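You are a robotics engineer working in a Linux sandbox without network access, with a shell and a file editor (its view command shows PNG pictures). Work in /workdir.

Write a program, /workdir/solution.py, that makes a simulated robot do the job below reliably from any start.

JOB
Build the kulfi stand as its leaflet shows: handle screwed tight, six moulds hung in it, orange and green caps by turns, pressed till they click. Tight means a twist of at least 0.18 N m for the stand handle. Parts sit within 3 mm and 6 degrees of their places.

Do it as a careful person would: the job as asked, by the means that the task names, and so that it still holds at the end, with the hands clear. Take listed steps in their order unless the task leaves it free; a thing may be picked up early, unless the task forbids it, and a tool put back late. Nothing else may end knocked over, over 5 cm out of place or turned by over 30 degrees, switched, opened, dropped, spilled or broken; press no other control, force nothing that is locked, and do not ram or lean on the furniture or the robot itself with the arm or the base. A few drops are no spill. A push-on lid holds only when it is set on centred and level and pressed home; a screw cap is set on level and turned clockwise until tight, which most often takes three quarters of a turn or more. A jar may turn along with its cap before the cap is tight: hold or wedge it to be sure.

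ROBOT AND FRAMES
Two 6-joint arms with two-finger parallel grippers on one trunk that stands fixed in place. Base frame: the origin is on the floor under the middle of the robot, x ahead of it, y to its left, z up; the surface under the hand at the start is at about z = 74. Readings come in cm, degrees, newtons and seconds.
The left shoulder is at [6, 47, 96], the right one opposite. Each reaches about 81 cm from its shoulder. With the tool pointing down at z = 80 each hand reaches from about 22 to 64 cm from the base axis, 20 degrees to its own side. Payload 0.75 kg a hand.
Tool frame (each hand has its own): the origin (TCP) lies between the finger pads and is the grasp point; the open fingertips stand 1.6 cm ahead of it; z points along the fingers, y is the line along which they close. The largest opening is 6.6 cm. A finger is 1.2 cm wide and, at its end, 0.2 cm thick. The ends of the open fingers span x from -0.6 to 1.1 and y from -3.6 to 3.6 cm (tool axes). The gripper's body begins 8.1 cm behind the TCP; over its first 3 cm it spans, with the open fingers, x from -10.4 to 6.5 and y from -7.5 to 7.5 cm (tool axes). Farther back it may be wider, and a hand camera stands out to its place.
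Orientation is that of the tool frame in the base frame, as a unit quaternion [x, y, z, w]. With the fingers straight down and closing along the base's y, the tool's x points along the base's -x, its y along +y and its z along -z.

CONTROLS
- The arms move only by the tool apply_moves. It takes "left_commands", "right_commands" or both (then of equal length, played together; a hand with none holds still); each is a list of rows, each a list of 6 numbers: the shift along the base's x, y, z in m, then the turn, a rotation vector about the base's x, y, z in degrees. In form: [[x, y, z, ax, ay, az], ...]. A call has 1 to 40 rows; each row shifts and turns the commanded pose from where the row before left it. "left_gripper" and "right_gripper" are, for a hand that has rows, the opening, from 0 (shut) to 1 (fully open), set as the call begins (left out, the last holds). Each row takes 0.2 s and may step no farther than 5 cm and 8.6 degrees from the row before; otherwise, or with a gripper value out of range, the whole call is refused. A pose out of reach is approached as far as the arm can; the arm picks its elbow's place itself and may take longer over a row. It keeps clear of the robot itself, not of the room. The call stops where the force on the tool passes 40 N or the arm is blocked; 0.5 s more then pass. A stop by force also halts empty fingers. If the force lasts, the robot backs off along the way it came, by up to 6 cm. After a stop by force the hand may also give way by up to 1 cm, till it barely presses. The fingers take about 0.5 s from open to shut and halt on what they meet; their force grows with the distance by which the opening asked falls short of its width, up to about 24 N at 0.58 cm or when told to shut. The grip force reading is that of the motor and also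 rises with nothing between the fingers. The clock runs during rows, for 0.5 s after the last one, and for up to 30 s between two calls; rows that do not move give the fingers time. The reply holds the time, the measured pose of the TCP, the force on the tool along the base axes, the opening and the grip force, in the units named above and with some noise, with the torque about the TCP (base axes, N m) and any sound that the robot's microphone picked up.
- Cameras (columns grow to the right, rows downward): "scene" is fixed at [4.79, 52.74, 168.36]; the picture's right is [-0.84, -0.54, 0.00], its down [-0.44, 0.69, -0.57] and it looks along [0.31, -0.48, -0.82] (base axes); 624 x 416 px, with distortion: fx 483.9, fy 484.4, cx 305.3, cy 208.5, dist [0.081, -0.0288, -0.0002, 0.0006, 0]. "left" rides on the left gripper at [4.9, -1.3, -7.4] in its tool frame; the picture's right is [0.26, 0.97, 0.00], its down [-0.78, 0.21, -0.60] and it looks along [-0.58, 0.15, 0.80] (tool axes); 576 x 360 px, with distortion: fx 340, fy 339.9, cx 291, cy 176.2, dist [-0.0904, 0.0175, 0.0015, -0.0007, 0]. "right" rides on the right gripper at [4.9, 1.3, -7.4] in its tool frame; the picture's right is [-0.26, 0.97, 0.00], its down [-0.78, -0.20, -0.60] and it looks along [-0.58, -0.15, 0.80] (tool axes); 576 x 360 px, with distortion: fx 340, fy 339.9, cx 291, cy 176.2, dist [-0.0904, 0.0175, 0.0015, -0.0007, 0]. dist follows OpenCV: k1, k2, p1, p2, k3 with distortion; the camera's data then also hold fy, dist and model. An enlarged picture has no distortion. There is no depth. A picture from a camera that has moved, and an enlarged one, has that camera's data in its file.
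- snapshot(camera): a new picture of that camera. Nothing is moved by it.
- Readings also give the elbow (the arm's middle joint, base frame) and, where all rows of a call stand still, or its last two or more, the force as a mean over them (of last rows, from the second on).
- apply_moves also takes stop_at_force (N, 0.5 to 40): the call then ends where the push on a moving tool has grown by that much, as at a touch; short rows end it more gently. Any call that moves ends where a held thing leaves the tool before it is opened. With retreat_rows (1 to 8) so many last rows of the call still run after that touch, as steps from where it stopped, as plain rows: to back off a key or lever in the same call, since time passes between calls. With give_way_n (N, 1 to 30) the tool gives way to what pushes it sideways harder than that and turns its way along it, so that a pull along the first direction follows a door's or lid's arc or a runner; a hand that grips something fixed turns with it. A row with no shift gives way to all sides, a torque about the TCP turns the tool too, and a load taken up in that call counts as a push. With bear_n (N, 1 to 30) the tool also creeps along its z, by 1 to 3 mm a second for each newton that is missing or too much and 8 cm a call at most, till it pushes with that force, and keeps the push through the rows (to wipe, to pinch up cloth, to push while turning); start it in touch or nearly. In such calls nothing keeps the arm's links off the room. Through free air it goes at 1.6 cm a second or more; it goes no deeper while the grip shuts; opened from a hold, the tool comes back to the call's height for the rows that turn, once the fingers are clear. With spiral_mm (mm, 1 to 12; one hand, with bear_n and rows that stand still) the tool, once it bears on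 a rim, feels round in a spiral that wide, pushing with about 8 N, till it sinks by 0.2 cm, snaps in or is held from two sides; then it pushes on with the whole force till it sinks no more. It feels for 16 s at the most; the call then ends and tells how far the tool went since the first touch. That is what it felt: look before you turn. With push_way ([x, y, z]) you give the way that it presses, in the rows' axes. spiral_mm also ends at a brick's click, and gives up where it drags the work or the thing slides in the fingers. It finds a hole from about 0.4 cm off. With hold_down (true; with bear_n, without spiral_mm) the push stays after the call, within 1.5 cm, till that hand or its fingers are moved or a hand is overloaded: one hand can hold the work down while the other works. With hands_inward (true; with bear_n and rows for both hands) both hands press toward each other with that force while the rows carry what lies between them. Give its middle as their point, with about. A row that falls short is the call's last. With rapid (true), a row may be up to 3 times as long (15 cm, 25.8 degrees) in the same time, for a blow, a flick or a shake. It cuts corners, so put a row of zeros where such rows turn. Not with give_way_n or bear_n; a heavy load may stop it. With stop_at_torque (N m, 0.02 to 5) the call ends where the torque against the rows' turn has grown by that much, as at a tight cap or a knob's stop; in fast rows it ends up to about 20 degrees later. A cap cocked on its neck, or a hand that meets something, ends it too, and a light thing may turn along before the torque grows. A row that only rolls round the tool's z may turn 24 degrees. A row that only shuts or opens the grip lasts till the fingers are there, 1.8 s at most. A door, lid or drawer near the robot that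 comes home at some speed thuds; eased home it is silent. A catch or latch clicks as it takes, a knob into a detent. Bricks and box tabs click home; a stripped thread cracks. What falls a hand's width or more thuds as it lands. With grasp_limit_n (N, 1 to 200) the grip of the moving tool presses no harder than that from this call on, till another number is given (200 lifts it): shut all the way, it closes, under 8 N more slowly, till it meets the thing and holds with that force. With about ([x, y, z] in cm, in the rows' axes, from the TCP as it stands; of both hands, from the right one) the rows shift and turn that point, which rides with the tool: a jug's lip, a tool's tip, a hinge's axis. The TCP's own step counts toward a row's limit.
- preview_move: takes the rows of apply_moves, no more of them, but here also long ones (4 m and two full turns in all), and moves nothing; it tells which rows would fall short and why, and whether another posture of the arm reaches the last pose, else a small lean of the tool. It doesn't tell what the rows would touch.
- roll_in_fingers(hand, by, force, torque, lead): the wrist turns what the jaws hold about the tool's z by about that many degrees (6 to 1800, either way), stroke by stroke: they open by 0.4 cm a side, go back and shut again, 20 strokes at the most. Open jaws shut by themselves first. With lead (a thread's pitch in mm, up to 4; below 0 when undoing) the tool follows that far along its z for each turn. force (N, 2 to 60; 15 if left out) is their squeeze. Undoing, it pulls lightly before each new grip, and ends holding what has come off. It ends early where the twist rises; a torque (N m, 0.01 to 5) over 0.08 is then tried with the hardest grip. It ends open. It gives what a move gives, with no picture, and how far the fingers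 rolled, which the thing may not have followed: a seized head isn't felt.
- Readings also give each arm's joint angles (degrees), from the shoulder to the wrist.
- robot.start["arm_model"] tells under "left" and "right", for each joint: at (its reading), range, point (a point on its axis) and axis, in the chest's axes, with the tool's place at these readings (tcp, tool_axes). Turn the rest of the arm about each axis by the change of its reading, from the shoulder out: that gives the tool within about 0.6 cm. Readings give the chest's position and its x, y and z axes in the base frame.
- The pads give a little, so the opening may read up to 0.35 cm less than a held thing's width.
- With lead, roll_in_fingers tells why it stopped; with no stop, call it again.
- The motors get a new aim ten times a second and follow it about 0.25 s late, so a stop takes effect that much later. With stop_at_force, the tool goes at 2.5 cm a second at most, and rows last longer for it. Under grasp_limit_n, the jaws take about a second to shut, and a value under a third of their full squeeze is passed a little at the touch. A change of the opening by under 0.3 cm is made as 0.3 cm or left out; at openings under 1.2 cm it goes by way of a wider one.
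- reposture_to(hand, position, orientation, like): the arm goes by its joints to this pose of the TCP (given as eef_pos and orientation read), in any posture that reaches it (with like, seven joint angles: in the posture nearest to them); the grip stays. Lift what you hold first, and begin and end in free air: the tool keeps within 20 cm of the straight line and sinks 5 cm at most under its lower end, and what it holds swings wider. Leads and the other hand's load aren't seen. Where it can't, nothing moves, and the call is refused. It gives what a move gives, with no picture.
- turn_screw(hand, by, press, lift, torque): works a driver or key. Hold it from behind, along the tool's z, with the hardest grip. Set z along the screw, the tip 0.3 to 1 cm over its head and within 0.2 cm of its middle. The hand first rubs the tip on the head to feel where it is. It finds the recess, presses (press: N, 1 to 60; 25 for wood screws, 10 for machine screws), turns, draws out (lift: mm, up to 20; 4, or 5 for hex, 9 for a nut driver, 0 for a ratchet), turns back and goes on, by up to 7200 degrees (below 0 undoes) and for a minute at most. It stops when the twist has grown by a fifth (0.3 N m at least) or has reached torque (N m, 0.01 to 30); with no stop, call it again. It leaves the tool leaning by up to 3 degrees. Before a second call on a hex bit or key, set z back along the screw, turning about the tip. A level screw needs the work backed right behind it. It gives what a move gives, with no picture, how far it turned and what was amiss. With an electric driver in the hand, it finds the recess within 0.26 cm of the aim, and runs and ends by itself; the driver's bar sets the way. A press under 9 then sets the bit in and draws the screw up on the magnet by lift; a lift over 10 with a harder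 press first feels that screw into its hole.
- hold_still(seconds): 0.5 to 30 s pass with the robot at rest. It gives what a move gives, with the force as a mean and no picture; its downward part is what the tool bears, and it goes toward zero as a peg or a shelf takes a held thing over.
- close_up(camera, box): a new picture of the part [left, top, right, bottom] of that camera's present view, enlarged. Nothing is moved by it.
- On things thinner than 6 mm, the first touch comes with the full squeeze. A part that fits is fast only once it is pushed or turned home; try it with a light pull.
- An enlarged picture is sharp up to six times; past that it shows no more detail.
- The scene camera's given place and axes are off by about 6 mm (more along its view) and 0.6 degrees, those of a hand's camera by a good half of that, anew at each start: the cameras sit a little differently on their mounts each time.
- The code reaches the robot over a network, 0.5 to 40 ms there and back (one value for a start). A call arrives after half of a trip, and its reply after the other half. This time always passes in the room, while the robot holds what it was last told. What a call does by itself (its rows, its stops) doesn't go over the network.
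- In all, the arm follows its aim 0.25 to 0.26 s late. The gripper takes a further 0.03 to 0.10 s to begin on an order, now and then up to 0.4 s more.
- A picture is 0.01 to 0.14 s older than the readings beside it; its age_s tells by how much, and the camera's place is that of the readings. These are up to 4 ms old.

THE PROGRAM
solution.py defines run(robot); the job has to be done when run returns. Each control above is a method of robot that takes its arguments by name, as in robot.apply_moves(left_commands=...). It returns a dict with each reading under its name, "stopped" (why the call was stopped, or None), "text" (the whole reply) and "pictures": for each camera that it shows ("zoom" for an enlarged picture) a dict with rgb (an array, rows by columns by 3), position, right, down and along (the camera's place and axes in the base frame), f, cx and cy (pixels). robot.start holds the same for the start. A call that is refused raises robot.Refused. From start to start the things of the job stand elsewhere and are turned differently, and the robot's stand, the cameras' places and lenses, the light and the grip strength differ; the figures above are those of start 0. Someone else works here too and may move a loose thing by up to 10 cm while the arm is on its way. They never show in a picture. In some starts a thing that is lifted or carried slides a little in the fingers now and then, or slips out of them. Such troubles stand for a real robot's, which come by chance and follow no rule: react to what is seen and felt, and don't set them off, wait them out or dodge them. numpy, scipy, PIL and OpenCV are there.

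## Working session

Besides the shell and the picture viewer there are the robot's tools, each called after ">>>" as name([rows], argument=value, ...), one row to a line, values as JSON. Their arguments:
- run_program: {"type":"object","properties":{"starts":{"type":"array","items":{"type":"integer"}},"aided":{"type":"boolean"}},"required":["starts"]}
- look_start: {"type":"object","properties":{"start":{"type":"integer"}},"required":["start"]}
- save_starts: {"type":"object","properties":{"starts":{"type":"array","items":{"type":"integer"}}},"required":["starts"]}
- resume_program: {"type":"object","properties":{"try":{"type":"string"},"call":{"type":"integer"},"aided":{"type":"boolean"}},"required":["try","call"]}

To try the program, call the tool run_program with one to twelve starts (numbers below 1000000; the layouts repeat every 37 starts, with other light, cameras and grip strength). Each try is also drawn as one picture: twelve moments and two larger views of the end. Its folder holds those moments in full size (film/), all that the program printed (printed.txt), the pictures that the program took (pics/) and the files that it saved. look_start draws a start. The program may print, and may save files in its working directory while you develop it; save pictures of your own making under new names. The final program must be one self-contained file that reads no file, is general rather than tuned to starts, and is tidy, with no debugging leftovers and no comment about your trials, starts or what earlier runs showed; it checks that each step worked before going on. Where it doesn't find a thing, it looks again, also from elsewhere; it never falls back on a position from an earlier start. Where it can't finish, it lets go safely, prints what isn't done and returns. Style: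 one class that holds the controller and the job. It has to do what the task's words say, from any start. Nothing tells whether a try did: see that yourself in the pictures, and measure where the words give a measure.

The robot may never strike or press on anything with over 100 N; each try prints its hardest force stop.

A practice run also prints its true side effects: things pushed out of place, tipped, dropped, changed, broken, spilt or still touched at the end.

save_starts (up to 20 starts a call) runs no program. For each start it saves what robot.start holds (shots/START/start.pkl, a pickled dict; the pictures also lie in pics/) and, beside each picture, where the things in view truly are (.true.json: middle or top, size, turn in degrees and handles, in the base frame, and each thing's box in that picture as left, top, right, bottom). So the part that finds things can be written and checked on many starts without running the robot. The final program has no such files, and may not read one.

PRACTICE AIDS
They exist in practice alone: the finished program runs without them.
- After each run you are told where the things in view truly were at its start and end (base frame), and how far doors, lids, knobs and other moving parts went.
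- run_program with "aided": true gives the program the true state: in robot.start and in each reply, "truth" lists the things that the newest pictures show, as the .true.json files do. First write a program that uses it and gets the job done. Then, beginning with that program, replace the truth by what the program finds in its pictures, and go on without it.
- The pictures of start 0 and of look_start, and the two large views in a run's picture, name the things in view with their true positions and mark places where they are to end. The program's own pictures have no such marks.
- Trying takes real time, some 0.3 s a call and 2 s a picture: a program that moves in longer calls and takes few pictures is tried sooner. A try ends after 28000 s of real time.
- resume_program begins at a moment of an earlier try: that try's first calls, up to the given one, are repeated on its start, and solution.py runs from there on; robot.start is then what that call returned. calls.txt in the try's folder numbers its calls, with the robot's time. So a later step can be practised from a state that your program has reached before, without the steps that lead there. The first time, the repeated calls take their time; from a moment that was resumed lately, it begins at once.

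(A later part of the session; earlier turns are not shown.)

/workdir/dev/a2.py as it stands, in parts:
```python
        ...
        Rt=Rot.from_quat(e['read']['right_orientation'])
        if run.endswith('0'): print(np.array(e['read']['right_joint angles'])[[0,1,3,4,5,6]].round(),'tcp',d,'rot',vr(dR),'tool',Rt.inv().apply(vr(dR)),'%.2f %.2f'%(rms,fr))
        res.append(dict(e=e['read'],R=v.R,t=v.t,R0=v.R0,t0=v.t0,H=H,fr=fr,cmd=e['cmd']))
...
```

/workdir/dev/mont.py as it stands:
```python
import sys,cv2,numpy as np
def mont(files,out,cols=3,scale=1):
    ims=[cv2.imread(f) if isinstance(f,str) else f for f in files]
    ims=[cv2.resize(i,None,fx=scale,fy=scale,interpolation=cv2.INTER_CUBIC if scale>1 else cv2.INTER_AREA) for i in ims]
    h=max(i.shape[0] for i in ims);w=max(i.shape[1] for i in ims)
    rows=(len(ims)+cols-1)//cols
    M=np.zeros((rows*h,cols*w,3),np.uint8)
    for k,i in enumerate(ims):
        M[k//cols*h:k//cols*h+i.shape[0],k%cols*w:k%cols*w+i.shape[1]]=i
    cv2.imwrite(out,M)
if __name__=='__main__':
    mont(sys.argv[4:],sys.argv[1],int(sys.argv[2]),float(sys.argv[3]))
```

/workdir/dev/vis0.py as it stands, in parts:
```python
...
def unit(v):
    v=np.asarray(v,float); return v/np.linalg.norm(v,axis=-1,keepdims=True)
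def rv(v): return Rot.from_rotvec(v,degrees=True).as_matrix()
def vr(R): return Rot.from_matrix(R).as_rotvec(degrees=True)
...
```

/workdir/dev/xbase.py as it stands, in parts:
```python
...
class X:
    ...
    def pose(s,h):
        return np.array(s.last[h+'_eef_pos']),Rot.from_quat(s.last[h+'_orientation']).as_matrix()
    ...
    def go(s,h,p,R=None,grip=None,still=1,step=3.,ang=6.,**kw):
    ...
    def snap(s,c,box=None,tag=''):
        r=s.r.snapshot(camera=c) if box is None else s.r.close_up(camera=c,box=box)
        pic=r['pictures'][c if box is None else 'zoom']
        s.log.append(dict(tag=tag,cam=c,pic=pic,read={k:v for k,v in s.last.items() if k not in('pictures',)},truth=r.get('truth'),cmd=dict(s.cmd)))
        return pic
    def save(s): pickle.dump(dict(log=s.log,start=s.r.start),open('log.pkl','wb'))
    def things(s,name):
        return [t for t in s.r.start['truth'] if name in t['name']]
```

View /workdir/tmp/a.png

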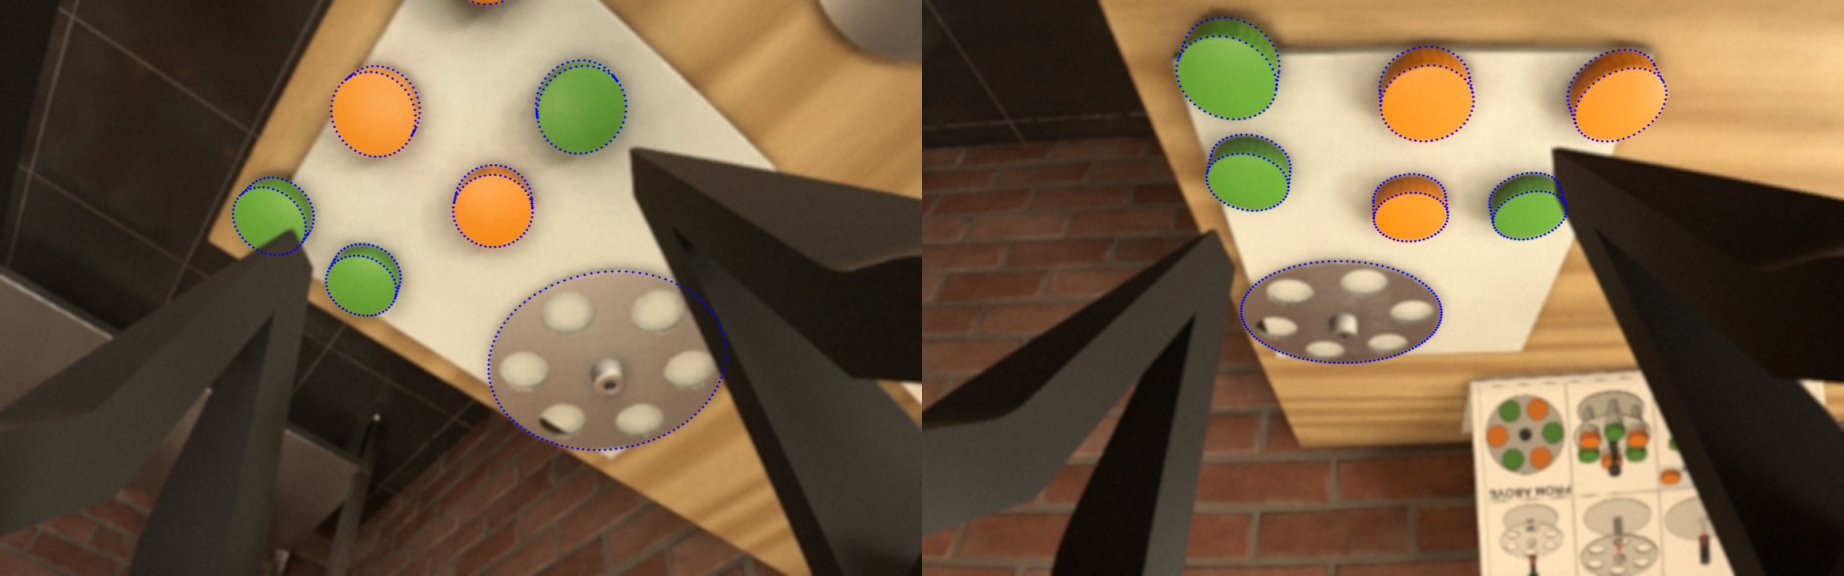

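```bash
cd /workdir; cat > dev/a3.py <<'E'
from vis0 import *
from scipy.optimize import least_squares
IDX=[0,1,3,4,5,6]
class Kin:
    def __init__(s,m,chest=(0,0,96)):
        s.q0=np.array(m['at'])[IDX]; s.pt=np.array(m['point'])[IDX]+chest; s.ax=unit(np.array(m['axis'])[IDX]); s.tcp=np.array(m['tcp'])+chest
        u,_,v=np.linalg.svd(np.array(m['tool_axes']).T); s.R=u@v
    def fk(s,q):
        R=np.eye(3);t=np.zeros(3);pts=[];axs=[]
        for p,a,d in zip(s.pt,s.ax,q-s.q0):
            pts.append(R@p+t);axs.append(R@a); Q=rv(a*d); t=R@(p-Q@p)+t; R=R@Q
        return R@s.tcp+t,R@s.R,np.array(pts),np.array(axs)
def feats(K,r,h):
    q=np.array(r['e'][h+'_joint angles'])[IDX]; p,R,pts,axs=K.fk(q)
    com=p-R[:,2]*11-R[:,0]*1.5
    tau=np.array([np.cross(com-pts[i],[0,0,-1])@axs[i] for i in range(6)])/30
    tau2=np.array([np.cross(pts[4]-pts[i],[0,0,-1])@axs[i] if i<3 else 0 for i in range(6)])/30
    return q,p,R,pts,axs,tau,tau2
if __name__=='__main__':
  h='right'
  for run in sys.argv[1:]:
    m,res=pickle.load(open(run+'/cams.pkl','rb')); K=Kin(m[h])
    F=[feats(K,r,h) for r in res]
    print('fk err',np.abs([f[1]-r['e'][h+'_eef_pos'] for f,r in zip(F,res)]).max(0))
    for mode in (0,1,2):
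      def resid(x,full=False):
        out=[]
        for f,r in zip(F,res):
            q,p,R,pts,axs,tau,tau2=f
            dq=x[:6].copy()
            if mode>=1: dq+=x[12:18]*tau
            p2,R2,_,_=K.fk(q+dq); Rc=R2@rv(x[9:12])@R.T@r['R0']; tc=p2+R2@(R.T@(r['t0']-p)+x[6:9])
            if mode>=2: tc=tc+x[18:21]
            e=np.r_[tc-r['t'],vr(Rc@r['R'].T)]
            if full: out.append(np.r_[e[:3]+np.cross(np.radians(e[3:]),p-tc),e[3:]])
            else: out.append(e/[.1,.1,.1,.15,.15,.15])
        if full: return np.array(out)
        return np.r_[np.concatenate(out),x[:6]/5,x[6:12]/0.5,x[12:18]/2,x[18:]/2]
      s=least_squares(resid,np.zeros(21),loss='soft_l1'); x=s.x
      print(mode,'off',x[:6],'mount',x[6:12],'sag',x[12:18],x[18:],'rms',resid(x,True).std(0))
E
python3 dev/a3.py runs/004_start*
```

```text
fk err [0.05 0.04 0.05]
0 off [ 1.44 -0.64  0.83 -2.75 -2.71 -2.73] mount [ 0.03  0.21  0.34 -0.12 -0.34 -0.03] sag [0. 0. 0. 0. 0. 0.] [0. 0. 0.] rms [0.12 0.24 0.22 0.29 0.1  0.09]
1 off [ 1.47 -1.32  1.98 -2.81 -2.65 -2.7 ] mount [ 0.03  0.19  0.35 -0.17 -0.37 -0.03] sag [-0.    0.54 -1.19  1.12  1.68  1.16] [0. 0. 0.] rms [0.11 0.26 0.16 0.32 0.06 0.08]
2 off [ 0.56  0.32 -0.33 -2.94 -2.5  -3.58] mount [-0.32 -0.16  0.44 -0.23 -0.14 -0.03] sag [ 0.   -0.06 -0.13  0.54 -0.15  1.52] [-1.2   0.34 -0.03] rms [0.04 0.07 0.04 0.15 0.08 0.08]
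fk err [0.04 0.04 0.06]
0 off [ 1.42  0.7  -0.64 -4.03  0.42  2.81] mount [ 0.2   0.19  0.05  0.08 -0.    0.02] sag [0. 0. 0. 0. 0. 0.] [0. 0. 0.] rms [0.03 0.06 0.05 0.13 0.07 0.08]
1 off [ 1.41  0.94 -0.9  -4.01  0.4   2.81] mount [ 0.2   0.18  0.03  0.09 -0.01  0.02] sag [ 0.   -0.17  0.28 -0.14 -0.72 -0.31] [0. 0. 0.] rms [0.03 0.06 0.03 0.13 0.07 0.07]
2 off [ 1.23  0.62 -0.48 -4.05  0.26  2.65] mount [ 0.22  0.08  0.12  0.04 -0.03  0.02] sag [ 0.   -0.03  0.14  0.36 -0.07 -0.17] [-0.    0.25  0.15] rms [0.03 0.05 0.03 0.12 0.07 0.07]
fk err [0.04 0.06 0.06]
0 off [-0.03  0.02  0.19  1.21 -1.16  4.36] mount [ 0.64  0.17 -0.47 -0.22 -0.26  0.03] sag [0. 0. 0. 0. 0. 0.] [0. 0. 0.] rms [0.07 0.09 0.14 0.11 0.14 0.06]
1 off [-0.05 -0.49  0.91  1.17 -1.1   4.34] mount [ 0.64  0.19 -0.45 -0.24 -0.3   0.03] sag [-0.    0.42 -0.75  1.07  0.72  0.61] [0. 0. 0.] rms [0.08 0.1  0.08 0.13 0.11 0.05]
2 off [-0.22  0.19  0.07  1.16 -1.04  4.18] mount [ 0.51  0.14 -0.42 -0.24 -0.24  0.02] sag [-0.    0.17 -0.4   0.54 -0.15  0.54] [-0.38 -0.02  0.01] rms [0.05 0.07 0.06 0.11 0.1  0.05]
```

```bash
cd /workdir
cat > dev/kin0.py <<'E'
def Rz(a):
    c,s=np.cos(np.radians(a)),np.sin(np.radians(a)); return np.array([[c,-s,0],[s,c,0],[0,0,1]])
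def Ry(a):
    c,s=np.cos(np.radians(a)),np.sin(np.radians(a)); return np.array([[c,0,s],[0,1,0],[-s,0,c]])
IDX=[0,1,3,4,5,6]
LO=np.array([-175,-104,2,-175,-105,-175.]);HI=np.array([175,70,178,175,126,175.])
class Arm:
    def __init__(s,h):
        s.s=-1 if h=='left' else 1; s.sh=np.array([6,-47.*s.s,96]); s.L=(np.hypot(30,6),30,20); s.o=np.degrees(np.arctan2(6,30))
    def fk(s,q,full=False):
        A=Rz(s.s*q[0]); e=s.sh+A@Ry(q[1]+s.o)[:,2]*s.L[0]; B=A@Ry(q[1]+q[2]); w=e+B[:,2]*s.L[1]
        R=B@Rz(s.s*q[3])@Ry(q[4])@Rz(s.s*q[5])
        if full: return w+R[:,2]*s.L[2],R,e,w
        return w+R[:,2]*s.L[2],R
    def ik(s,p,R):
        w=p-R[:,2]*s.L[2]-s.sh; az=np.degrees(np.arctan2(w[1],w[0])); d=np.linalg.norm(w); a,b=s.L[:2]
        if d>a+b-0.01: return []
        el=np.degrees(np.arccos(w[2]/d)); u=el-np.degrees(np.arccos((a*a+d*d-b*b)/(2*a*d))); f=el+np.degrees(np.arccos((b*b+d*d-a*a)/(2*b*d)))
        M=(Rz(az)@Ry(f)).T@R; out=[]
        for g in(1,-1):
            q=np.array([s.s*az,u-s.o,f-u+s.o,s.s*np.degrees(np.arctan2(g*M[1,2],g*M[0,2])),g*np.degrees(np.arccos(np.clip(M[2,2],-1,1))),s.s*np.degrees(np.arctan2(g*M[2,1],-g*M[2,0]))])
            if (q>LO+3).all() and (q<HI-3).all(): out.append(q)
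        return out
E
cat > dev/e2.py <<'E'
def jgo(x,h,arm,q0,q1,**kw):
    n=1
    while True:
        P=[x.cmd[h]]+[arm.fk(q0+(q1-q0)*k/n) for k in range(1,n+1)]
        rows=[list((b[0]-a[0])/100)+list(vr(b[1]@a[1].T)) for a,b in zip(P,P[1:])]
        r=np.array(rows[1:] or rows)
        if np.linalg.norm(r[:,:3],axis=1).max()<0.035 and np.linalg.norm(r[:,3:],axis=1).max()<7 and np.abs(q1-q0).max()/n<7: break
        n+=1
    rows+=[[0]*6]*2
    for i in range(0,len(rows),40):
        x.last=x.r.apply_moves(**{h+'_commands':rows[i:i+40]},**kw)
        if x.last['stopped']: print('stopped',x.last['stopped'])
    x.cmd[h]=P[-1]
def run(robot):
    x=X(robot); h='right'; arm=Arm(h)
    caps=np.mean([t['centre'] for t in x.things('cap')]+[x.things('disc')[0]['centre']]*3,0)
    x.go('left',[30,50,108])
    q=np.array(x.last[h+'_joint angles'])[IDX]; print(arm.fk(q)[0],x.pose(h)[0],arm.ik(*x.pose(h)),q)
    q=arm.ik(*x.pose(h))[0]
    rng=np.random.default_rng(1); n=0
    def safe(q):
        p,R,e,w=arm.fk(q,True)
        pts=np.array([p+R@[a,b,c] for a in(-11,7) for b in(-8,8) for c in(-8,-20)]+[p+2*R[:,2]])
        return pts[:,2].min()>86 and pts[:,0].max()<66 and p[1]<15 and np.hypot(*(pts-arm.sh)[:,:2].T).min()>14
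    while n<70:
        q1=np.array([rng.uniform(-10,75),rng.uniform(-45,65),rng.uniform(15,150),rng.uniform(-110,110),rng.uniform(-60,118),rng.uniform(-168,168)])
        p,R=arm.fk(q1); c=p+R@[4.9,1.3,-7.4]; d=caps-c
        look=R@unit(np.array([-0.58,-0.15,0.80])+np.array([0.78,0.2,0.6])*0.2)
        if unit(d)@look<np.cos(np.radians(9)) or not 27<np.linalg.norm(d)<48 or unit(d)[2]>-0.45: continue
        if not all(safe(q+(q1-q)*k) for k in np.linspace(0,1,15)): continue
        jgo(x,h,arm,q,q1); qr=np.array(x.last[h+'_joint angles'])[IDX]
        print(n,q1.round(),np.sign(q1-q),qr-q1)
        x.snap(h); x.log[-1]['q']=(q,q1); n+=1
        s=arm.ik(*x.cmd[h]); q=min(s,key=lambda a:abs(a-qr).sum())
    x.save()
    print('\n'*3000)
E
cat dev/xbase.py dev/kin0.py dev/e2.py > solution.py
```

```text
(no output)
```

>>> run_program(starts=[0,10], aided=true)

```text
start 0: the program ran to its end; ended at 367 s after 153 calls; force stops 0; side effects: none; picture: runs/005_start0/film.png
truly, at the start (base frame, cm): kulfi stand foot middle [49.8, -4.5, 79.1], turned -173.0 degrees; black sleeve middle [33.0, 33.8, 77.7], turned -40.0 degrees; holed disc middle [55.4, -29.9, 75.8], turned -90.0 degrees; kulfi mould middle [41.2, 29.0, 79.5], turned 92.0 degrees; kulfi mould middle [48.2, 41.4, 75.7], turned 170.0 degrees; kulfi mould middle [62.8, 34.2, 78.3], turned -121.0 degrees; kulfi mould middle [41.5, 21.0, 79.5], turned 92.0 degrees; kulfi mould middle [49.5, 21.3, 79.5], turned 92.0 degrees; kulfi mould middle [66.2, 22.9, 75.7], turned 38.0 degrees; stand handle middle [34.9, 18.9, 76.1], turned -88.0 degrees; orange cap middle [34.8, -22.0, 75.6], turned 90.0 degrees; green cap middle [34.7, -37.6, 75.6], turned 90.0 degrees; orange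 cap middle [34.7, -29.8, 75.6], turned 90.0 degrees; green cap middle [42.0, -22.1, 75.6], turned 90.0 degrees; orange cap middle [41.9, -29.9, 75.6], turned 90.0 degrees; green cap middle [41.9, -37.7, 75.6], turned 90.0 degrees
truly, at the end (base frame, cm): kulfi stand foot middle [49.8, -4.5, 79.1], turned -173.0 degrees; black sleeve middle [33.0, 33.8, 77.7], turned -40.0 degrees; holed disc middle [55.4, -29.9, 75.8], turned -90.0 degrees; kulfi mould middle [41.2, 29.0, 79.5], turned 92.0 degrees; kulfi mould middle [48.2, 41.4, 75.7], turned 170.0 degrees; kulfi mould middle [62.8, 34.2, 78.3], turned -121.0 degrees; kulfi mould middle [41.5, 21.0, 79.5], turned 92.0 degrees; kulfi mould middle [49.5, 21.3, 79.5], turned 92.0 degrees; kulfi mould middle [66.2, 22.9, 75.7], turned 38.0 degrees; stand handle middle [34.9, 18.9, 76.1], turned -88.0 degrees; orange cap middle [34.8, -22.0, 75.6], turned 90.0 degrees; green cap middle [34.7, -37.6, 75.6], turned 90.0 degrees; orange cap middle [34.7, -29.8, 75.6], turned 90.0 degrees; green cap middle [42.0, -22.1, 75.6], turned 90.0 degrees; orange cap middle [41.9, -29.9, 75.6], turned 90.0 degrees; green cap middle [41.9, -37.7, 75.6], turned 90.0 degrees

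start 10: the program ran to its end; ended at 239 s after 155 calls; force stops 1, the hardest at 41 N; side effects: none; picture: runs/005_start10/film.png
truly, at the start (base frame, cm): kulfi stand foot middle [60.1, -3.9, 79.1], turned -74.0 degrees; black sleeve middle [49.4, 35.0, 77.7], turned 41.0 degrees; holed disc middle [65.1, -28.6, 75.8], turned -87.0 degrees; kulfi mould middle [52.0, 30.0, 79.5], turned 90.0 degrees; kulfi mould middle [60.0, 30.0, 79.5], turned 90.0 degrees; kulfi mould middle [68.0, 30.0, 79.5], turned 90.0 degrees; kulfi mould middle [44.7, 21.4, 79.1], turned -139.0 degrees; kulfi mould middle [58.6, 13.8, 79.1], turned 7.0 degrees; kulfi mould middle [65.3, 12.1, 78.3], turned 110.0 degrees; stand handle middle [40.6, 12.1, 75.7], turned -142.0 degrees; orange cap middle [44.0, -19.1, 75.6], turned -117.0 degrees; green cap middle [39.9, -36.9, 75.4], turned 116.0 degrees; orange cap middle [42.4, -29.3, 75.6], turned -6.0 degrees; green cap middle [51.2, -21.6, 75.6], turned 93.0 degrees; orange cap middle [51.6, -29.4, 75.6], turned 93.0 degrees; green cap middle [51.7, -42.1, 75.6], turned -120.0 degrees
truly, at the end (base frame, cm): kulfi stand foot middle [60.1, -3.9, 79.1], turned -74.0 degrees; black sleeve middle [49.4, 35.0, 77.7], turned 41.0 degrees; holed disc middle [65.1, -28.6, 75.8], turned -87.0 degrees; kulfi mould middle [52.0, 30.0, 79.5], turned 90.0 degrees; kulfi mould middle [60.0, 30.0, 79.5], turned 90.0 degrees; kulfi mould middle [68.0, 30.0, 79.5], turned 90.0 degrees; kulfi mould middle [44.7, 21.4, 79.1], turned -137.0 degrees; kulfi mould middle [58.6, 13.8, 79.1], turned 7.0 degrees; kulfi mould middle [65.3, 12.1, 78.3], turned 110.0 degrees; stand handle middle [39.2, 11.9, 75.3], turned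 -128.0 degrees; green cap middle [39.9, -36.9, 75.4], turned 116.0 degrees; orange cap middle [42.4, -29.3, 75.6], turned -6.0 degrees; green cap middle [51.2, -21.6, 75.6], turned 93.0 degrees; orange cap middle [51.6, -29.4, 75.6], turned 93.0 degrees; green cap middle [51.7, -42.1, 75.6], turned -120.0 degrees; cap board middle [57.6, -29.0, 74.4], turned -87.0 degrees
```

```bash
cd /workdir; cut -c1-200 runs/005_start0/printed.txt | head -32
```

```text
[ 31.4  -16.41 109.51] [ 31.38 -16.42 109.57] [array([50.28,  8.46, 72.38,  0.06, 99.81, 50.17])] [50.2  8.6 72.3  0.2 99.9 50.2]
0 [ 69.  52.  36. -39. 105. 141.] [ 1.  1. -1. -1.  1.  1.] [ 0.15 -0.06  0.73 -0.54  0.32 -0.67]
1 [ 71.  11. 114. -36.  72.  83.] [ 1. -1.  1.  1. -1. -1.] [-0.07  0.27  0.63 -0.15 -0.09 -0.39]
2 [ 53.  42.  49.  -8. 115.  72.] [-1.  1. -1.  1.  1. -1.] [ 0.3  -0.93  1.31 -0.41 -0.51 -0.16]
3 [  72.    1.  137.  -74.   56. -130.] [ 1. -1.  1. -1. -1. -1.] [ 0.39  1.18 -0.89  1.49  1.96 -1.12]
4 [ 43.  15.  69. -25. 104. -75.] [-1.  1. -1.  1.  1.  1.] [-0.27  0.47 -1.18  0.68  1.55 -1.36]
5 [ 12. -16. 127.  36.  38. 118.] [-1. -1.  1.  1. -1.  1.] [ 0.63  0.75 -1.1  -3.2   1.23  3.  ]
6 [ 18.  -9. 108.  16.  63.  82.] [ 1.  1. -1. -1.  1. -1.] [ 0.09 -0.95  0.43 -0.86 -0.04  1.13]
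7 [ -9.  23.  73.  26. 117.  -3.] [-1.  1. -1.  1.  1. -1.] [-0.35 -0.35  0.2   0.64  0.22  0.47]
8 [ 12.  -3. 119.  28.  65.  20.] [ 1. -1.  1.  1. -1.  1.] [-0.75  0.56  0.19  0.08  0.4  -0.51]
9 [ 65.  26.  64. -21. 110.  66.] [ 1.  1. -1. -1.  1.  1.] [ 0.07 -0.98  1.08 -0.06 -0.53 -0.25]
10 [ 21.  -6. 130.   8.  49.  -4.] [-1. -1.  1.  1. -1. -1.] [-0.58  0.51 -0.23  0.81  1.19 -1.17]
11 [ 22. -16. 113.  -6.  80. -28.] [ 1. -1. -1. -1.  1. -1.] [-1.18  0.91 -0.29  1.34  0.93 -1.3 ]
12 [  3.  -3. 106.  37.  78.  39.] [-1.  1. -1.  1. -1.  1.] [-0.05 -0.98  0.55 -0.19  0.28  0.14]
13 [ 63.   8.  83. -21.  79. 162.] [ 1.  1. -1. -1.  1.  1.] [ 0.31  0.24 -0.56 -0.7   1.57  0.06]
14 [  -5.   24.   72.   19.   88. -139.] [-1.  1. -1.  1.  1. -1.] [ 0.05  0.97 -1.83 -0.41  2.74  0.55]
15 [ 53.   1.  87. -15.  78. 127.] [ 1. -1.  1. -1. -1.  1.] [ 0.44  1.73 -0.78 -1.05  1.05  0.26]
16 [  8.  12.  89.  14.  90. -13.] [-1.  1.  1.  1.  1. -1.] [-0.37 -0.68 -0.19  0.47  0.42  0.05]
17 [ 46.  48.  53. -15. 100.  81.] [ 1.  1. -1. -1.  1.  1.] [ 0.11 -1.42  2.6  -0.33 -1.33 -0.24]
18 [ -9.   8. 102.  43.  78.  70.] [-1. -1.  1.  1. -1. -1.] [ 0.23  1.19 -0.56 -1.15  0.19  1.09]
19 [ 51.  51.  19. -27. 114. 154.] [ 1.  1. -1. -1.  1.  1.] [ 0.16  3.28 -6.38 -1.75  3.7  -2.35]
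20 [ 17.  -2.  84.  18.  84. 130.] [-1. -1.  1.  1. -1. -1.] [ 0.63  1.86 -1.6  -1.48  1.63  0.9 ]
21 [ 52.  -1. 122. -32.  44. 158.] [ 1.  1.  1. -1. -1.  1.] [ 0.24 -0.71 -0.44 -0.32  1.87  0.08]
22 [35.  7. 93.  9. 82. 58.] [-1.  1. -1.  1.  1. -1.] [ 0.18 -1.23  0.98 -0.39 -0.39  0.1 ]
23 [-1. 12. 94. 36. 92. 47.] [-1.  1.  1.  1.  1. -1.] [ 0.02 -1.01 -0.13 -0.57  0.05  0.48]
24 [ 29.  33.  59.  12.  98. 100.] [ 1.  1. -1. -1.  1.  1.] [-0.08 -0.62  0.78 -0.8  -0.1  -0.06]
25 [   0.  -16.  100.   13.   68. -163.] [-1. -1.  1.  1. -1. -1.] [ 0.06  2.43 -2.65 -0.8   2.93  0.48]
26 [ 57.  10.  82. -16. 106.  10.] [ 1.  1. -1. -1.  1.  1.] [-0.58 -0.73  0.15  0.92  0.08 -0.98]
27 [ 42.  44.  33.  -3. 112. 105.] [-1.  1. -1.  1.  1.  1.] [ 0.42 -0.69  1.19 -1.16  0.06 -0.66]
28 [ 55.  -9. 101. -15.  73. 142.] [ 1. -1.  1. -1. -1.  1.] [-0.04  1.99 -1.51 -0.53  1.94 -0.17]
29 [ 56.  13.  80. -17.  98.  72.] [ 1.  1. -1. -1.  1. -1.] [ 0.03 -0.89  0.81 -0.19 -0.39 -0.26]
30 [ 21. -15. 101.  15.  72.  89.] [-1. -1.  1.  1. -1.  1.] [ 0.3   1.12 -1.14 -1.09  1.02  0.68]
```

```bash
cd /workdir; grep -n -B3 -A3 stopped runs/005_start10/printed.txt | cut -c1-300; ls -l --time-style=full-iso runs/005_start*/printed.txt runs/005_start*/solution.py runs/005_start*/pics/000_left.png; python3 - <<'E'
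import sys; sys.path.insert(0,'dev')
from vis0 import *
for run in('005_start0',):
    D=pickle.load(open(f'runs/{run}/log.pkl','rb'))
    for e in D['log'][:30]:
        r=e['read'];p,R=e['cmd']['right']
        print(np.array(r['right_eef_pos'])-p,vr(Rot.from_quat(r['right_orientation']).as_matrix()@R.T),r['right_contact_force'],r['time_s'],[k for k in r if k not in D['start'] and 'allow' not in k])
E
```

```text
29-27 [  8.  -5. 134.  36.  27. -24.] [-1.  1. -1. -1.  1. -1.] [  15.67    0.04    3.63 -211.78  -22.79  121.59]
30-28 [   7.   23.   61.   -4.   82. -144.] [-1.  1. -1.  1.  1. -1.] [  17.39  -27.45   76.36 -172.44  -75.8   240.8 ]
31-29 [  52.   -2.  103.  -43.   56. -160.] [ 1. -1.  1. -1. -1. -1.] [   8.08    0.4    22.33 -127.02  -66.06  201.81]
32:stopped stopped in row 1 (right hand): the arm was blocked; the commanded pose is now the measured one
33-30 [  51.    9.   91.  -46.   82. -103.] [-1.  1. -1. -1.  1. -1.] [   6.03  -11.49   32.29 -124.56 -104.46  140.67]
34-31 [  -4.   24.   73.   15.   80. -142.] [-1.  1. -1.  1. -1. -1.] [  -1.21   -1.01   61.82  -97.99 -152.43   84.69]
35-32 [  3.  -1. 141. -88. -16.  -9.] [ 1. -1.  1.  1.  1. -1.] [ 13.09  48.19  -7.64  37.12 -87.69 -78.93]
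--
37-34 [17.  8. 90.  4. 82. -7.] [-1. -1. -1. -1.  1.  1.] [  38.84   62.12  -21.09   22.35 -177.83  -75.43]
38-35 [ 25.  -1. 105.  -5.  68. -27.] [ 1. -1.  1. -1. -1. -1.] [  25.54   71.52  -31.73    7.24 -167.37  -44.49]
39-36 [ 33.  11.  72.  -4.  71. 138.] [ 1.  1. -1.  1.  1.  1.] [  17.96   59.22    1.38    8.72 -170.1  -212.26]
40:stopped stopped in row 3 (right hand): the arm was blocked; the commanded pose is now the measured one
41-37 [ 21. -15. 101.  15.  72.  89.] [-1. -1.  1.  1.  1. -1.] [  30.     83.92  -25.14  -12.39 -172.48 -160.72]
42-38 [ -5.  13.  96.  40.  58. 109.] [-1.  1. -1.  1.  1.  1.] [  57.54   57.43  -24.44  -31.5  -158.47 -182.27]
43-39 [ 33.  -6. 143.  67.  -9.  20.] [ 1. -1.  1.  1.  1.  1.] [ 21.82  76.37 -71.5  -52.92 -91.83 -92.45]
--
69-65 [ 20.  -9. 126.  10.  45.  -5.] [-1. -1.  1.  1. -1. -1.] [  32.76   78.22  -51.74   -5.93 -126.54 -118.57]
70-66 [ 46. -16. 123. -39.  68. -37.] [ 1. -1. -1. -1.  1. -1.] [ -13.03   77.06  -85.45  -76.89 -150.93  -20.74]
71-67 [  71.   23.   79.  -63.   95. -101.] [ 1.  1. -1. -1.  1. -1.] [ -37.52   46.23  -59.54  -55.91 -184.16   53.47]
72:stopped stopped in row 14 (right hand): the force on the tool passed its limit at 41 N (the readings are from after the stop); the commanded pose is now the measured one
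73-68 [ -6.  -2. 135.  69.  28. 165.] [-1. -1.  1.  1. -1.  1.] [  59.16   63.19  -74.77   19.79 -113.92 -340.17]
74-69 [   8.   -2.  116.   19.   38. -163.] [ 1. -1. -1.  1.  1. -1.] [  44.05   66.72  -60.22   65.77 -126.57  -12.36]
75-
-rw-r--r-- 1 agent agent 315608 1970-01-01 00:00:00.000000000 +0000 runs/005_start0/pics/000_left.png
-rw-r--r-- 1 agent agent  10111 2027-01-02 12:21:09.136079026 +0000 runs/005_start0/printed.txt
-rw-r--r-- 1 agent agent   5321 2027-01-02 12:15:24.686865581 +0000 runs/005_start0/solution.py
-rw-r--r-- 1 agent agent 271111 1970-01-01 00:00:00.000000000 +0000 runs/005_start10/pics/000_left.png
-rw-r--r-- 1 agent agent  11033 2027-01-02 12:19:47.000075561 +0000 runs/005_start10/printed.txt
-rw-r--r-- 1 agent agent   5321 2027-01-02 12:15:19.793021500 +0000 runs/005_start10/solution.py
[-0.14 -0.24 -0.02] [-1.3   0.07  0.33] [-3.4, -9.9, -1.0] 6.9 ['left_mean force', 'right_mean force']
[-0.07 -0.39 -0.29] [-0.94  0.32  0.53] [1.8, 3.7, -1.5] 10.3 ['left_mean force', 'right_mean force']
[-0.25 -0.16  0.2 ] [-0.18 -0.45  0.45] [-5.0, -7.0, -2.4] 13.5 ['left_mean force', 'right_mean force']
[-0.07 -0.24 -0.16] [-1.73 -0.15 -1.35] [0.6, 3.8, -2.0] 24.1 ['left_mean force', 'right_mean force']
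[-0.2  -0.08  0.25] [-0.05  1.51  0.27] [-4.4, -3.6, -3.3] 29.6 ['left_mean force', 'right_mean force']
[-0.08  0.   -0.22] [-1.52  1.54  0.07] [4.3, 0.7, 0.6] 39.5 ['left_mean force', 'right_mean force']
[-0.27 -0.32  0.29] [-0.39 -0.5  -0.95] [-4.2, -2.1, -2.1] 42.5 ['left_mean force', 'right_mean force']
[-0.18 -0.03  0.31] [ 0.48  0.13 -0.76] [-5.5, 1.3, -2.6] 46.1 ['left_mean force', 'right_mean force']
[-0.08 -0.39 -0.35] [-0.06  0.81 -0.05] [4.5, 0.4, -0.4] 48.7 ['left_mean force', 'right_mean force']
[-0.17 -0.25  0.3 ] [ 0.39 -0.11  0.64] [-3.1, -5.9, -1.8] 51.8 ['left_mean force', 'right_mean force']
[-0.26 -0.15 -0.13] [0.17 1.39 0.28] [4.7, 1.8, 0.7] 54.8 ['left_mean force', 'right_mean force']
[-0.12 -0.18 -0.37] [ 0.59  2.02 -0.29] [0.7, -0.5, -3.2] 57.0 ['left_mean force', 'right_mean force']
[-0.49 -0.15  0.28] [-0.15 -0.03 -0.1 ] [-3.6, 0.5, -1.1] 61.2 ['left_mean force', 'right_mean force']
[-0.14 -0.36  0.18] [-1.41 -0.14 -0.42] [-2.6, -5.2, -2.1] 65.8 ['left_mean force', 'right_mean force']
[-0.26 -0.03  0.17] [-0.24  2.07  0.45] [-6.5, 0.5, -2.5] 76.2 ['left_mean force', 'right_mean force']
[ 0.23  0.13 -0.75] [-2.1   0.37 -0.16] [4.0, 4.5, 1.7] 85.6 ['left_mean force', 'right_mean force']
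[-0.06 -0.06  0.64] [ 0.59 -0.32 -0.4 ] [-0.7, 1.0, 1.1] 90.8 ['left_mean force', 'right_mean force']
[-0.29 -0.39  0.13] [-0.16 -0.21  0.67] [-6.0, -6.4, -1.2] 94.7 ['left_mean force', 'right_mean force']
[ 0.05 -0.1  -0.71] [-0.91  1.6  -0.14] [6.1, -0.9, 0.0] 98.5 ['left_mean force', 'right_mean force']
[-0.1  -0.2   0.17] [-1.28  0.2  -0.04] [-1.3, -2.2, 0.0] 102.4 ['left_mean force', 'right_mean force']
[ 0.29  0.01 -0.56] [-1.88  1.62 -0.01] [5.4, 2.0, 2.4] 105.5 ['left_mean force', 'right_mean force']
[-0.09 -0.31  0.71] [-0.77 -0.36 -0.61] [0.4, -0.1, 1.8] 108.6 ['left_mean force', 'right_mean force']
[-0.35 -0.29  0.3 ] [ 0.05 -0.72  0.09] [-4.7, -3.1, -2.1] 112.6 ['left_mean force', 'right_mean force']
[-0.08 -0.17  0.61] [-0.71 -0.95 -0.21] [-1.0, 1.4, 0.9] 115.0 ['left_mean force', 'right_mean force']
[-0.09 -0.44  0.15] [-0.7  -0.38 -0.03] [-6.8, -4.0, -1.2] 117.6 ['left_mean force', 'right_mean force']
[ 0.38 -0.17 -0.27] [-0.61  2.71  0.1 ] [2.8, 0.5, 0.7] 126.3 ['left_mean force', 'right_mean force']
[-0.11 -0.3   0.36] [0.86 0.9  0.18] [-3.0, -4.6, -2.3] 132.7 ['left_mean force', 'right_mean force']
[-0.27 -0.24  0.15] [-1.06 -0.27  0.74] [-8.1, -5.7, -2.5] 136.9 ['left_mean force', 'right_mean force']
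[ 0.31  0.03 -0.4 ] [-2.31  0.73 -0.47] [3.6, 3.5, 1.8] 140.0 ['left_mean force', 'right_mean force']
[-0.12 -0.29  0.25] [ 0.14 -0.4   0.36] [-3.1, -3.7, -2.1] 143.3 ['left_mean force', 'right_mean force']
```

View /workdir/runs/005_start10/film.png

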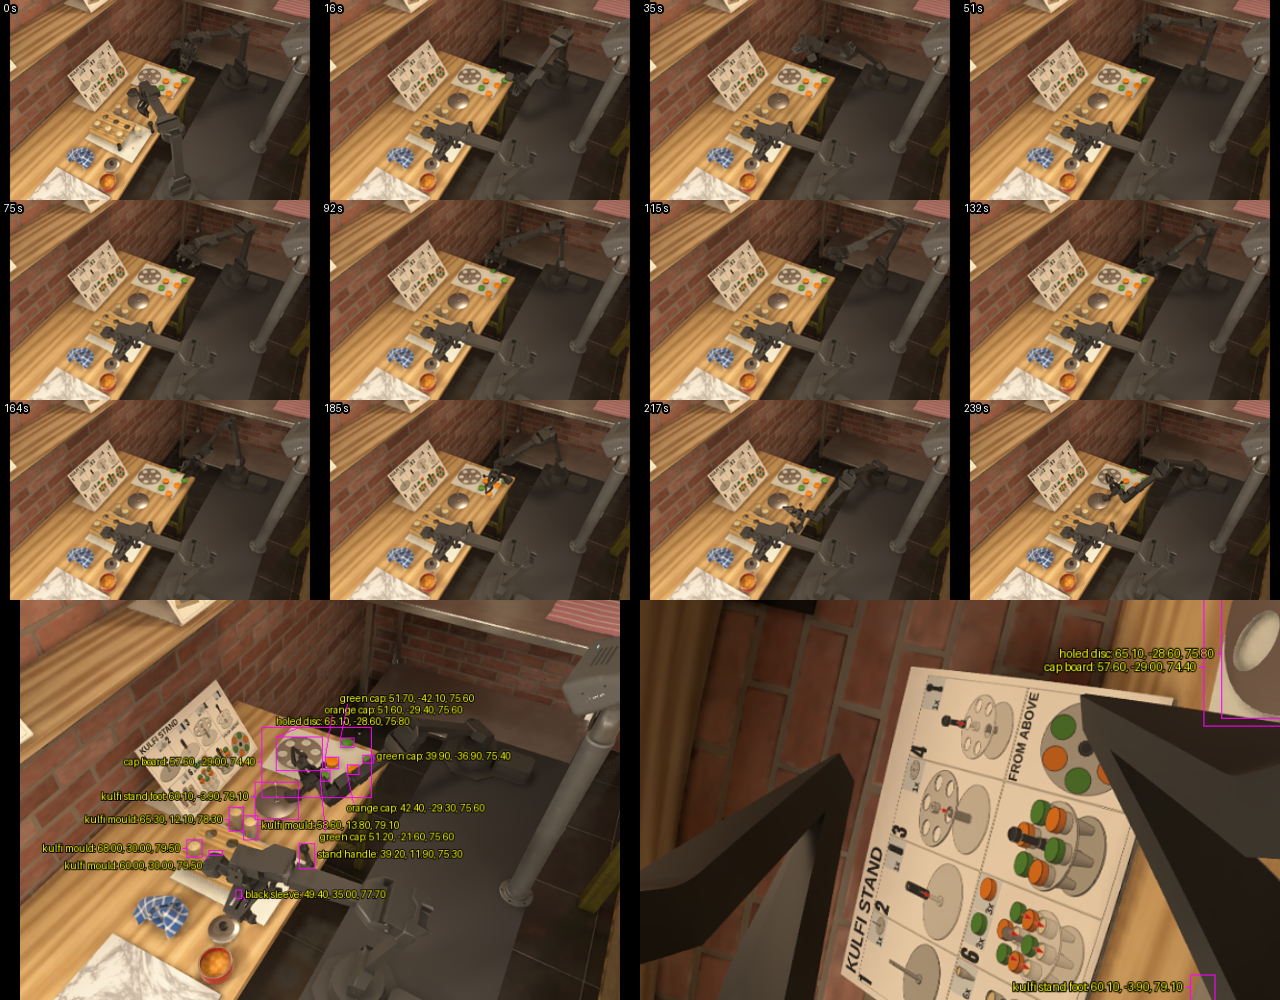

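```bash
cd /workdir; sed -n 25,28p runs/005_start10/printed.txt; sed -i "s/if run.endswith('0'): print/if 0: print/" dev/a2.py; python3 dev/a2.py runs/005_start0; python3 dev/a3.py runs/005_start0; python3 - <<'E'
import sys; sys.path.insert(0,'dev')
from vis0 import *
exec(open('dev/kin0.py').read())
arm=Arm('right')
D=pickle.load(open(f'runs/005_start0/log.pkl','rb'))
for e in D['log'][:22]:
    r=e['read'];q=np.array(r['right_joint angles'])[IDX];p,R=arm.fk(q)
    d=np.array(r['right_eef_pos'])-p
    print(q,d,R.T@d,vr(Rot.from_quat(r['right_orientation']).as_matrix()@R.T))
E
```

```text
23 [ 44.   2. 130. -91.  39. -73.] [ 1.  1. -1. -1.  1. -1.] [-0.56 -3.7   0.9   9.77 -3.64  8.59]
24 [ -9. -11. 127.  35.  59. -66.] [-1. -1. -1.  1.  1.  1.] [-0.95 -3.52  5.11  2.73 -3.02 15.76]
25 [ 42.   0. 130. -49.  26. 165.] [ 1.  1.  1. -1. -1.  1.] [ 1.37 -0.74 -1.35  6.46  8.52 10.25]
26 [  15.   -7.  135. -102.   -9. -127.] [-1. -1.  1. -1. -1. -1.] [  9.05   1.67   2.95 -74.09  14.15 232.34]
52
fk err [0.06 0.07 0.07]
0 off [ 1.56 -0.81  1.09 -2.75 -2.65 -2.51] mount [-0.15 -0.1   0.35 -0.22 -0.39 -0.01] sag [0. 0. 0. 0. 0. 0.] [0. 0. 0.] rms [0.17 0.29 0.25 0.42 0.39 0.17]
1 off [ 1.63 -1.46  2.16 -2.88 -2.6  -2.43] mount [-0.2  -0.05  0.39 -0.32 -0.36 -0.02] sag [-0.    0.41 -1.02  2.22  0.   -0.19] [0. 0. 0.] rms [0.13 0.32 0.2  0.42 0.35 0.15]
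2 off [ 0.95  0.18 -0.14 -2.85 -2.49 -3.1 ] mount [-0.22 -0.02  0.38 -0.09 -0.27 -0.03] sag [-0.   -0.07 -0.03  0.66  0.04  0.36] [-0.81  0.12 -0.06] rms [0.1  0.17 0.18 0.43 0.32 0.11]
[ 69.   52.2  36.4 -39.7 105.5 140.4] [-0.03 -0.    0.12] [-0.06  0.02 -0.1 ] [ 0.08 -0.06 -0.11]
[ 71.3  11.3 114.6 -36.6  72.4  82.9] [-0.02 -0.02  0.07] [-0.01 -0.05 -0.06] [ 0.06 -0.01  0.15]
[ 53.5  41.   50.5  -8.7 114.8  71.5] [-0.03 -0.02  0.  ] [ 0.02 -0.02  0.01] [-0.06 -0.11 -0.07]
[  72.2    1.9  136.4  -72.7   58.1 -131.6] [-0.03 -0.03  0.02] [-0.03  0.01 -0.04] [ 0.13 -0.11 -0.  ]
[ 42.7  15.8  68.1 -24.2 105.8 -76.4] [-0.03 -0.04  0.06] [ 0.05  0.05 -0.04] [ 0.08 -0.08 -0.11]
[ 12.5 -15.4 125.9  32.5  39.4 121.2] [-0.07 -0.01  0.04] [-0.01 -0.04 -0.07] [-0.07  0.09 -0.06]
[ 18.1 -10.  108.6  14.8  63.1  83.1] [-0.05 -0.03  0.01] [-0.01 -0.05 -0.03] [-0.   -0.06 -0.13]
[ -9.3  22.8  72.8  26.2 116.9  -2.4] [-0.05  0.01  0.03] [0.06 0.01 0.  ] [ 0.05 -0.03 -0.09]
[ 11.5  -2.3 119.3  28.   65.4  19.9] [-0.02 -0.01  0.03] [ 0.03 -0.   -0.03] [-0.03 -0.08  0.11]
[ 65.1  25.1  64.7 -20.7 109.5  65.4] [-0.05 -0.02  0.07] [ 0.03 -0.05 -0.06] [0.09 0.   0.16]
[ 20.   -5.6 129.3   8.9  50.   -5.1] [-0.02 -0.    0.06] [ 0.01  0.01 -0.06] [ 0.05 -0.08  0.  ]
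[ 20.5 -15.2 112.5  -5.1  80.6 -28.9] [-0.04 -0.   -0.01] [0.03 0.03 0.01] [ 0.03  0.01 -0.14]
[  3.1  -4.4 106.1  36.7  78.   39.1] [-0.05 -0.06  0.01] [ 0.01 -0.06 -0.05] [-0.01  0.1  -0.13]
[ 63.5   7.9  82.7 -22.   80.7 162.3] [-0.04 -0.1   0.04] [-0.1  -0.01 -0.05] [-0.1  -0.02 -0.1 ]
[  -4.8   25.2   70.1   18.6   91.2 -138.5] [-0.04  0.05  0.  ] [-0.06 -0.    0.02] [-0.03  0.14  0.  ]
[ 53.4   2.5  86.5 -16.5  78.7 127.5] [ 0.02 -0.07  0.01] [-0.07 -0.   -0.  ] [ 0.    0.02 -0.05]
[  8.1  11.1  88.7  14.6  90.2 -13.3] [-0.    0.03  0.03] [-0.    0.04 -0.02] [ 0.06  0.05 -0.  ]
[ 46.3  46.2  55.6 -15.1  99.   81.1] [-0.01 -0.05  0.08] [-0.04 -0.07 -0.05] [-0.06 -0.06 -0.05]
[ -8.4   9.1 101.1  41.5  78.6  70.6] [-0.04  0.05  0.04] [ 0.07 -0.04  0.  ] [-0.04 -0.03 -0.06]
[ 50.9  54.1  13.  -28.5 118.2 151.4] [-0.04 -0.02  0.07] [-0.06 -0.   -0.07] [ 0.07  0.02 -0.09]
[ 17.6  -0.5  82.6  16.6  85.5 130.9] [-0.03 -0.04  0.05] [-0.03 -0.01 -0.06] [ 0.01  0.03 -0.07]
[ 52.4  -1.6 121.2 -32.7  45.8 157.6] [-0.05 -0.    0.07] [-0.   -0.01 -0.09] [ 0.01 -0.   -0.07]
```

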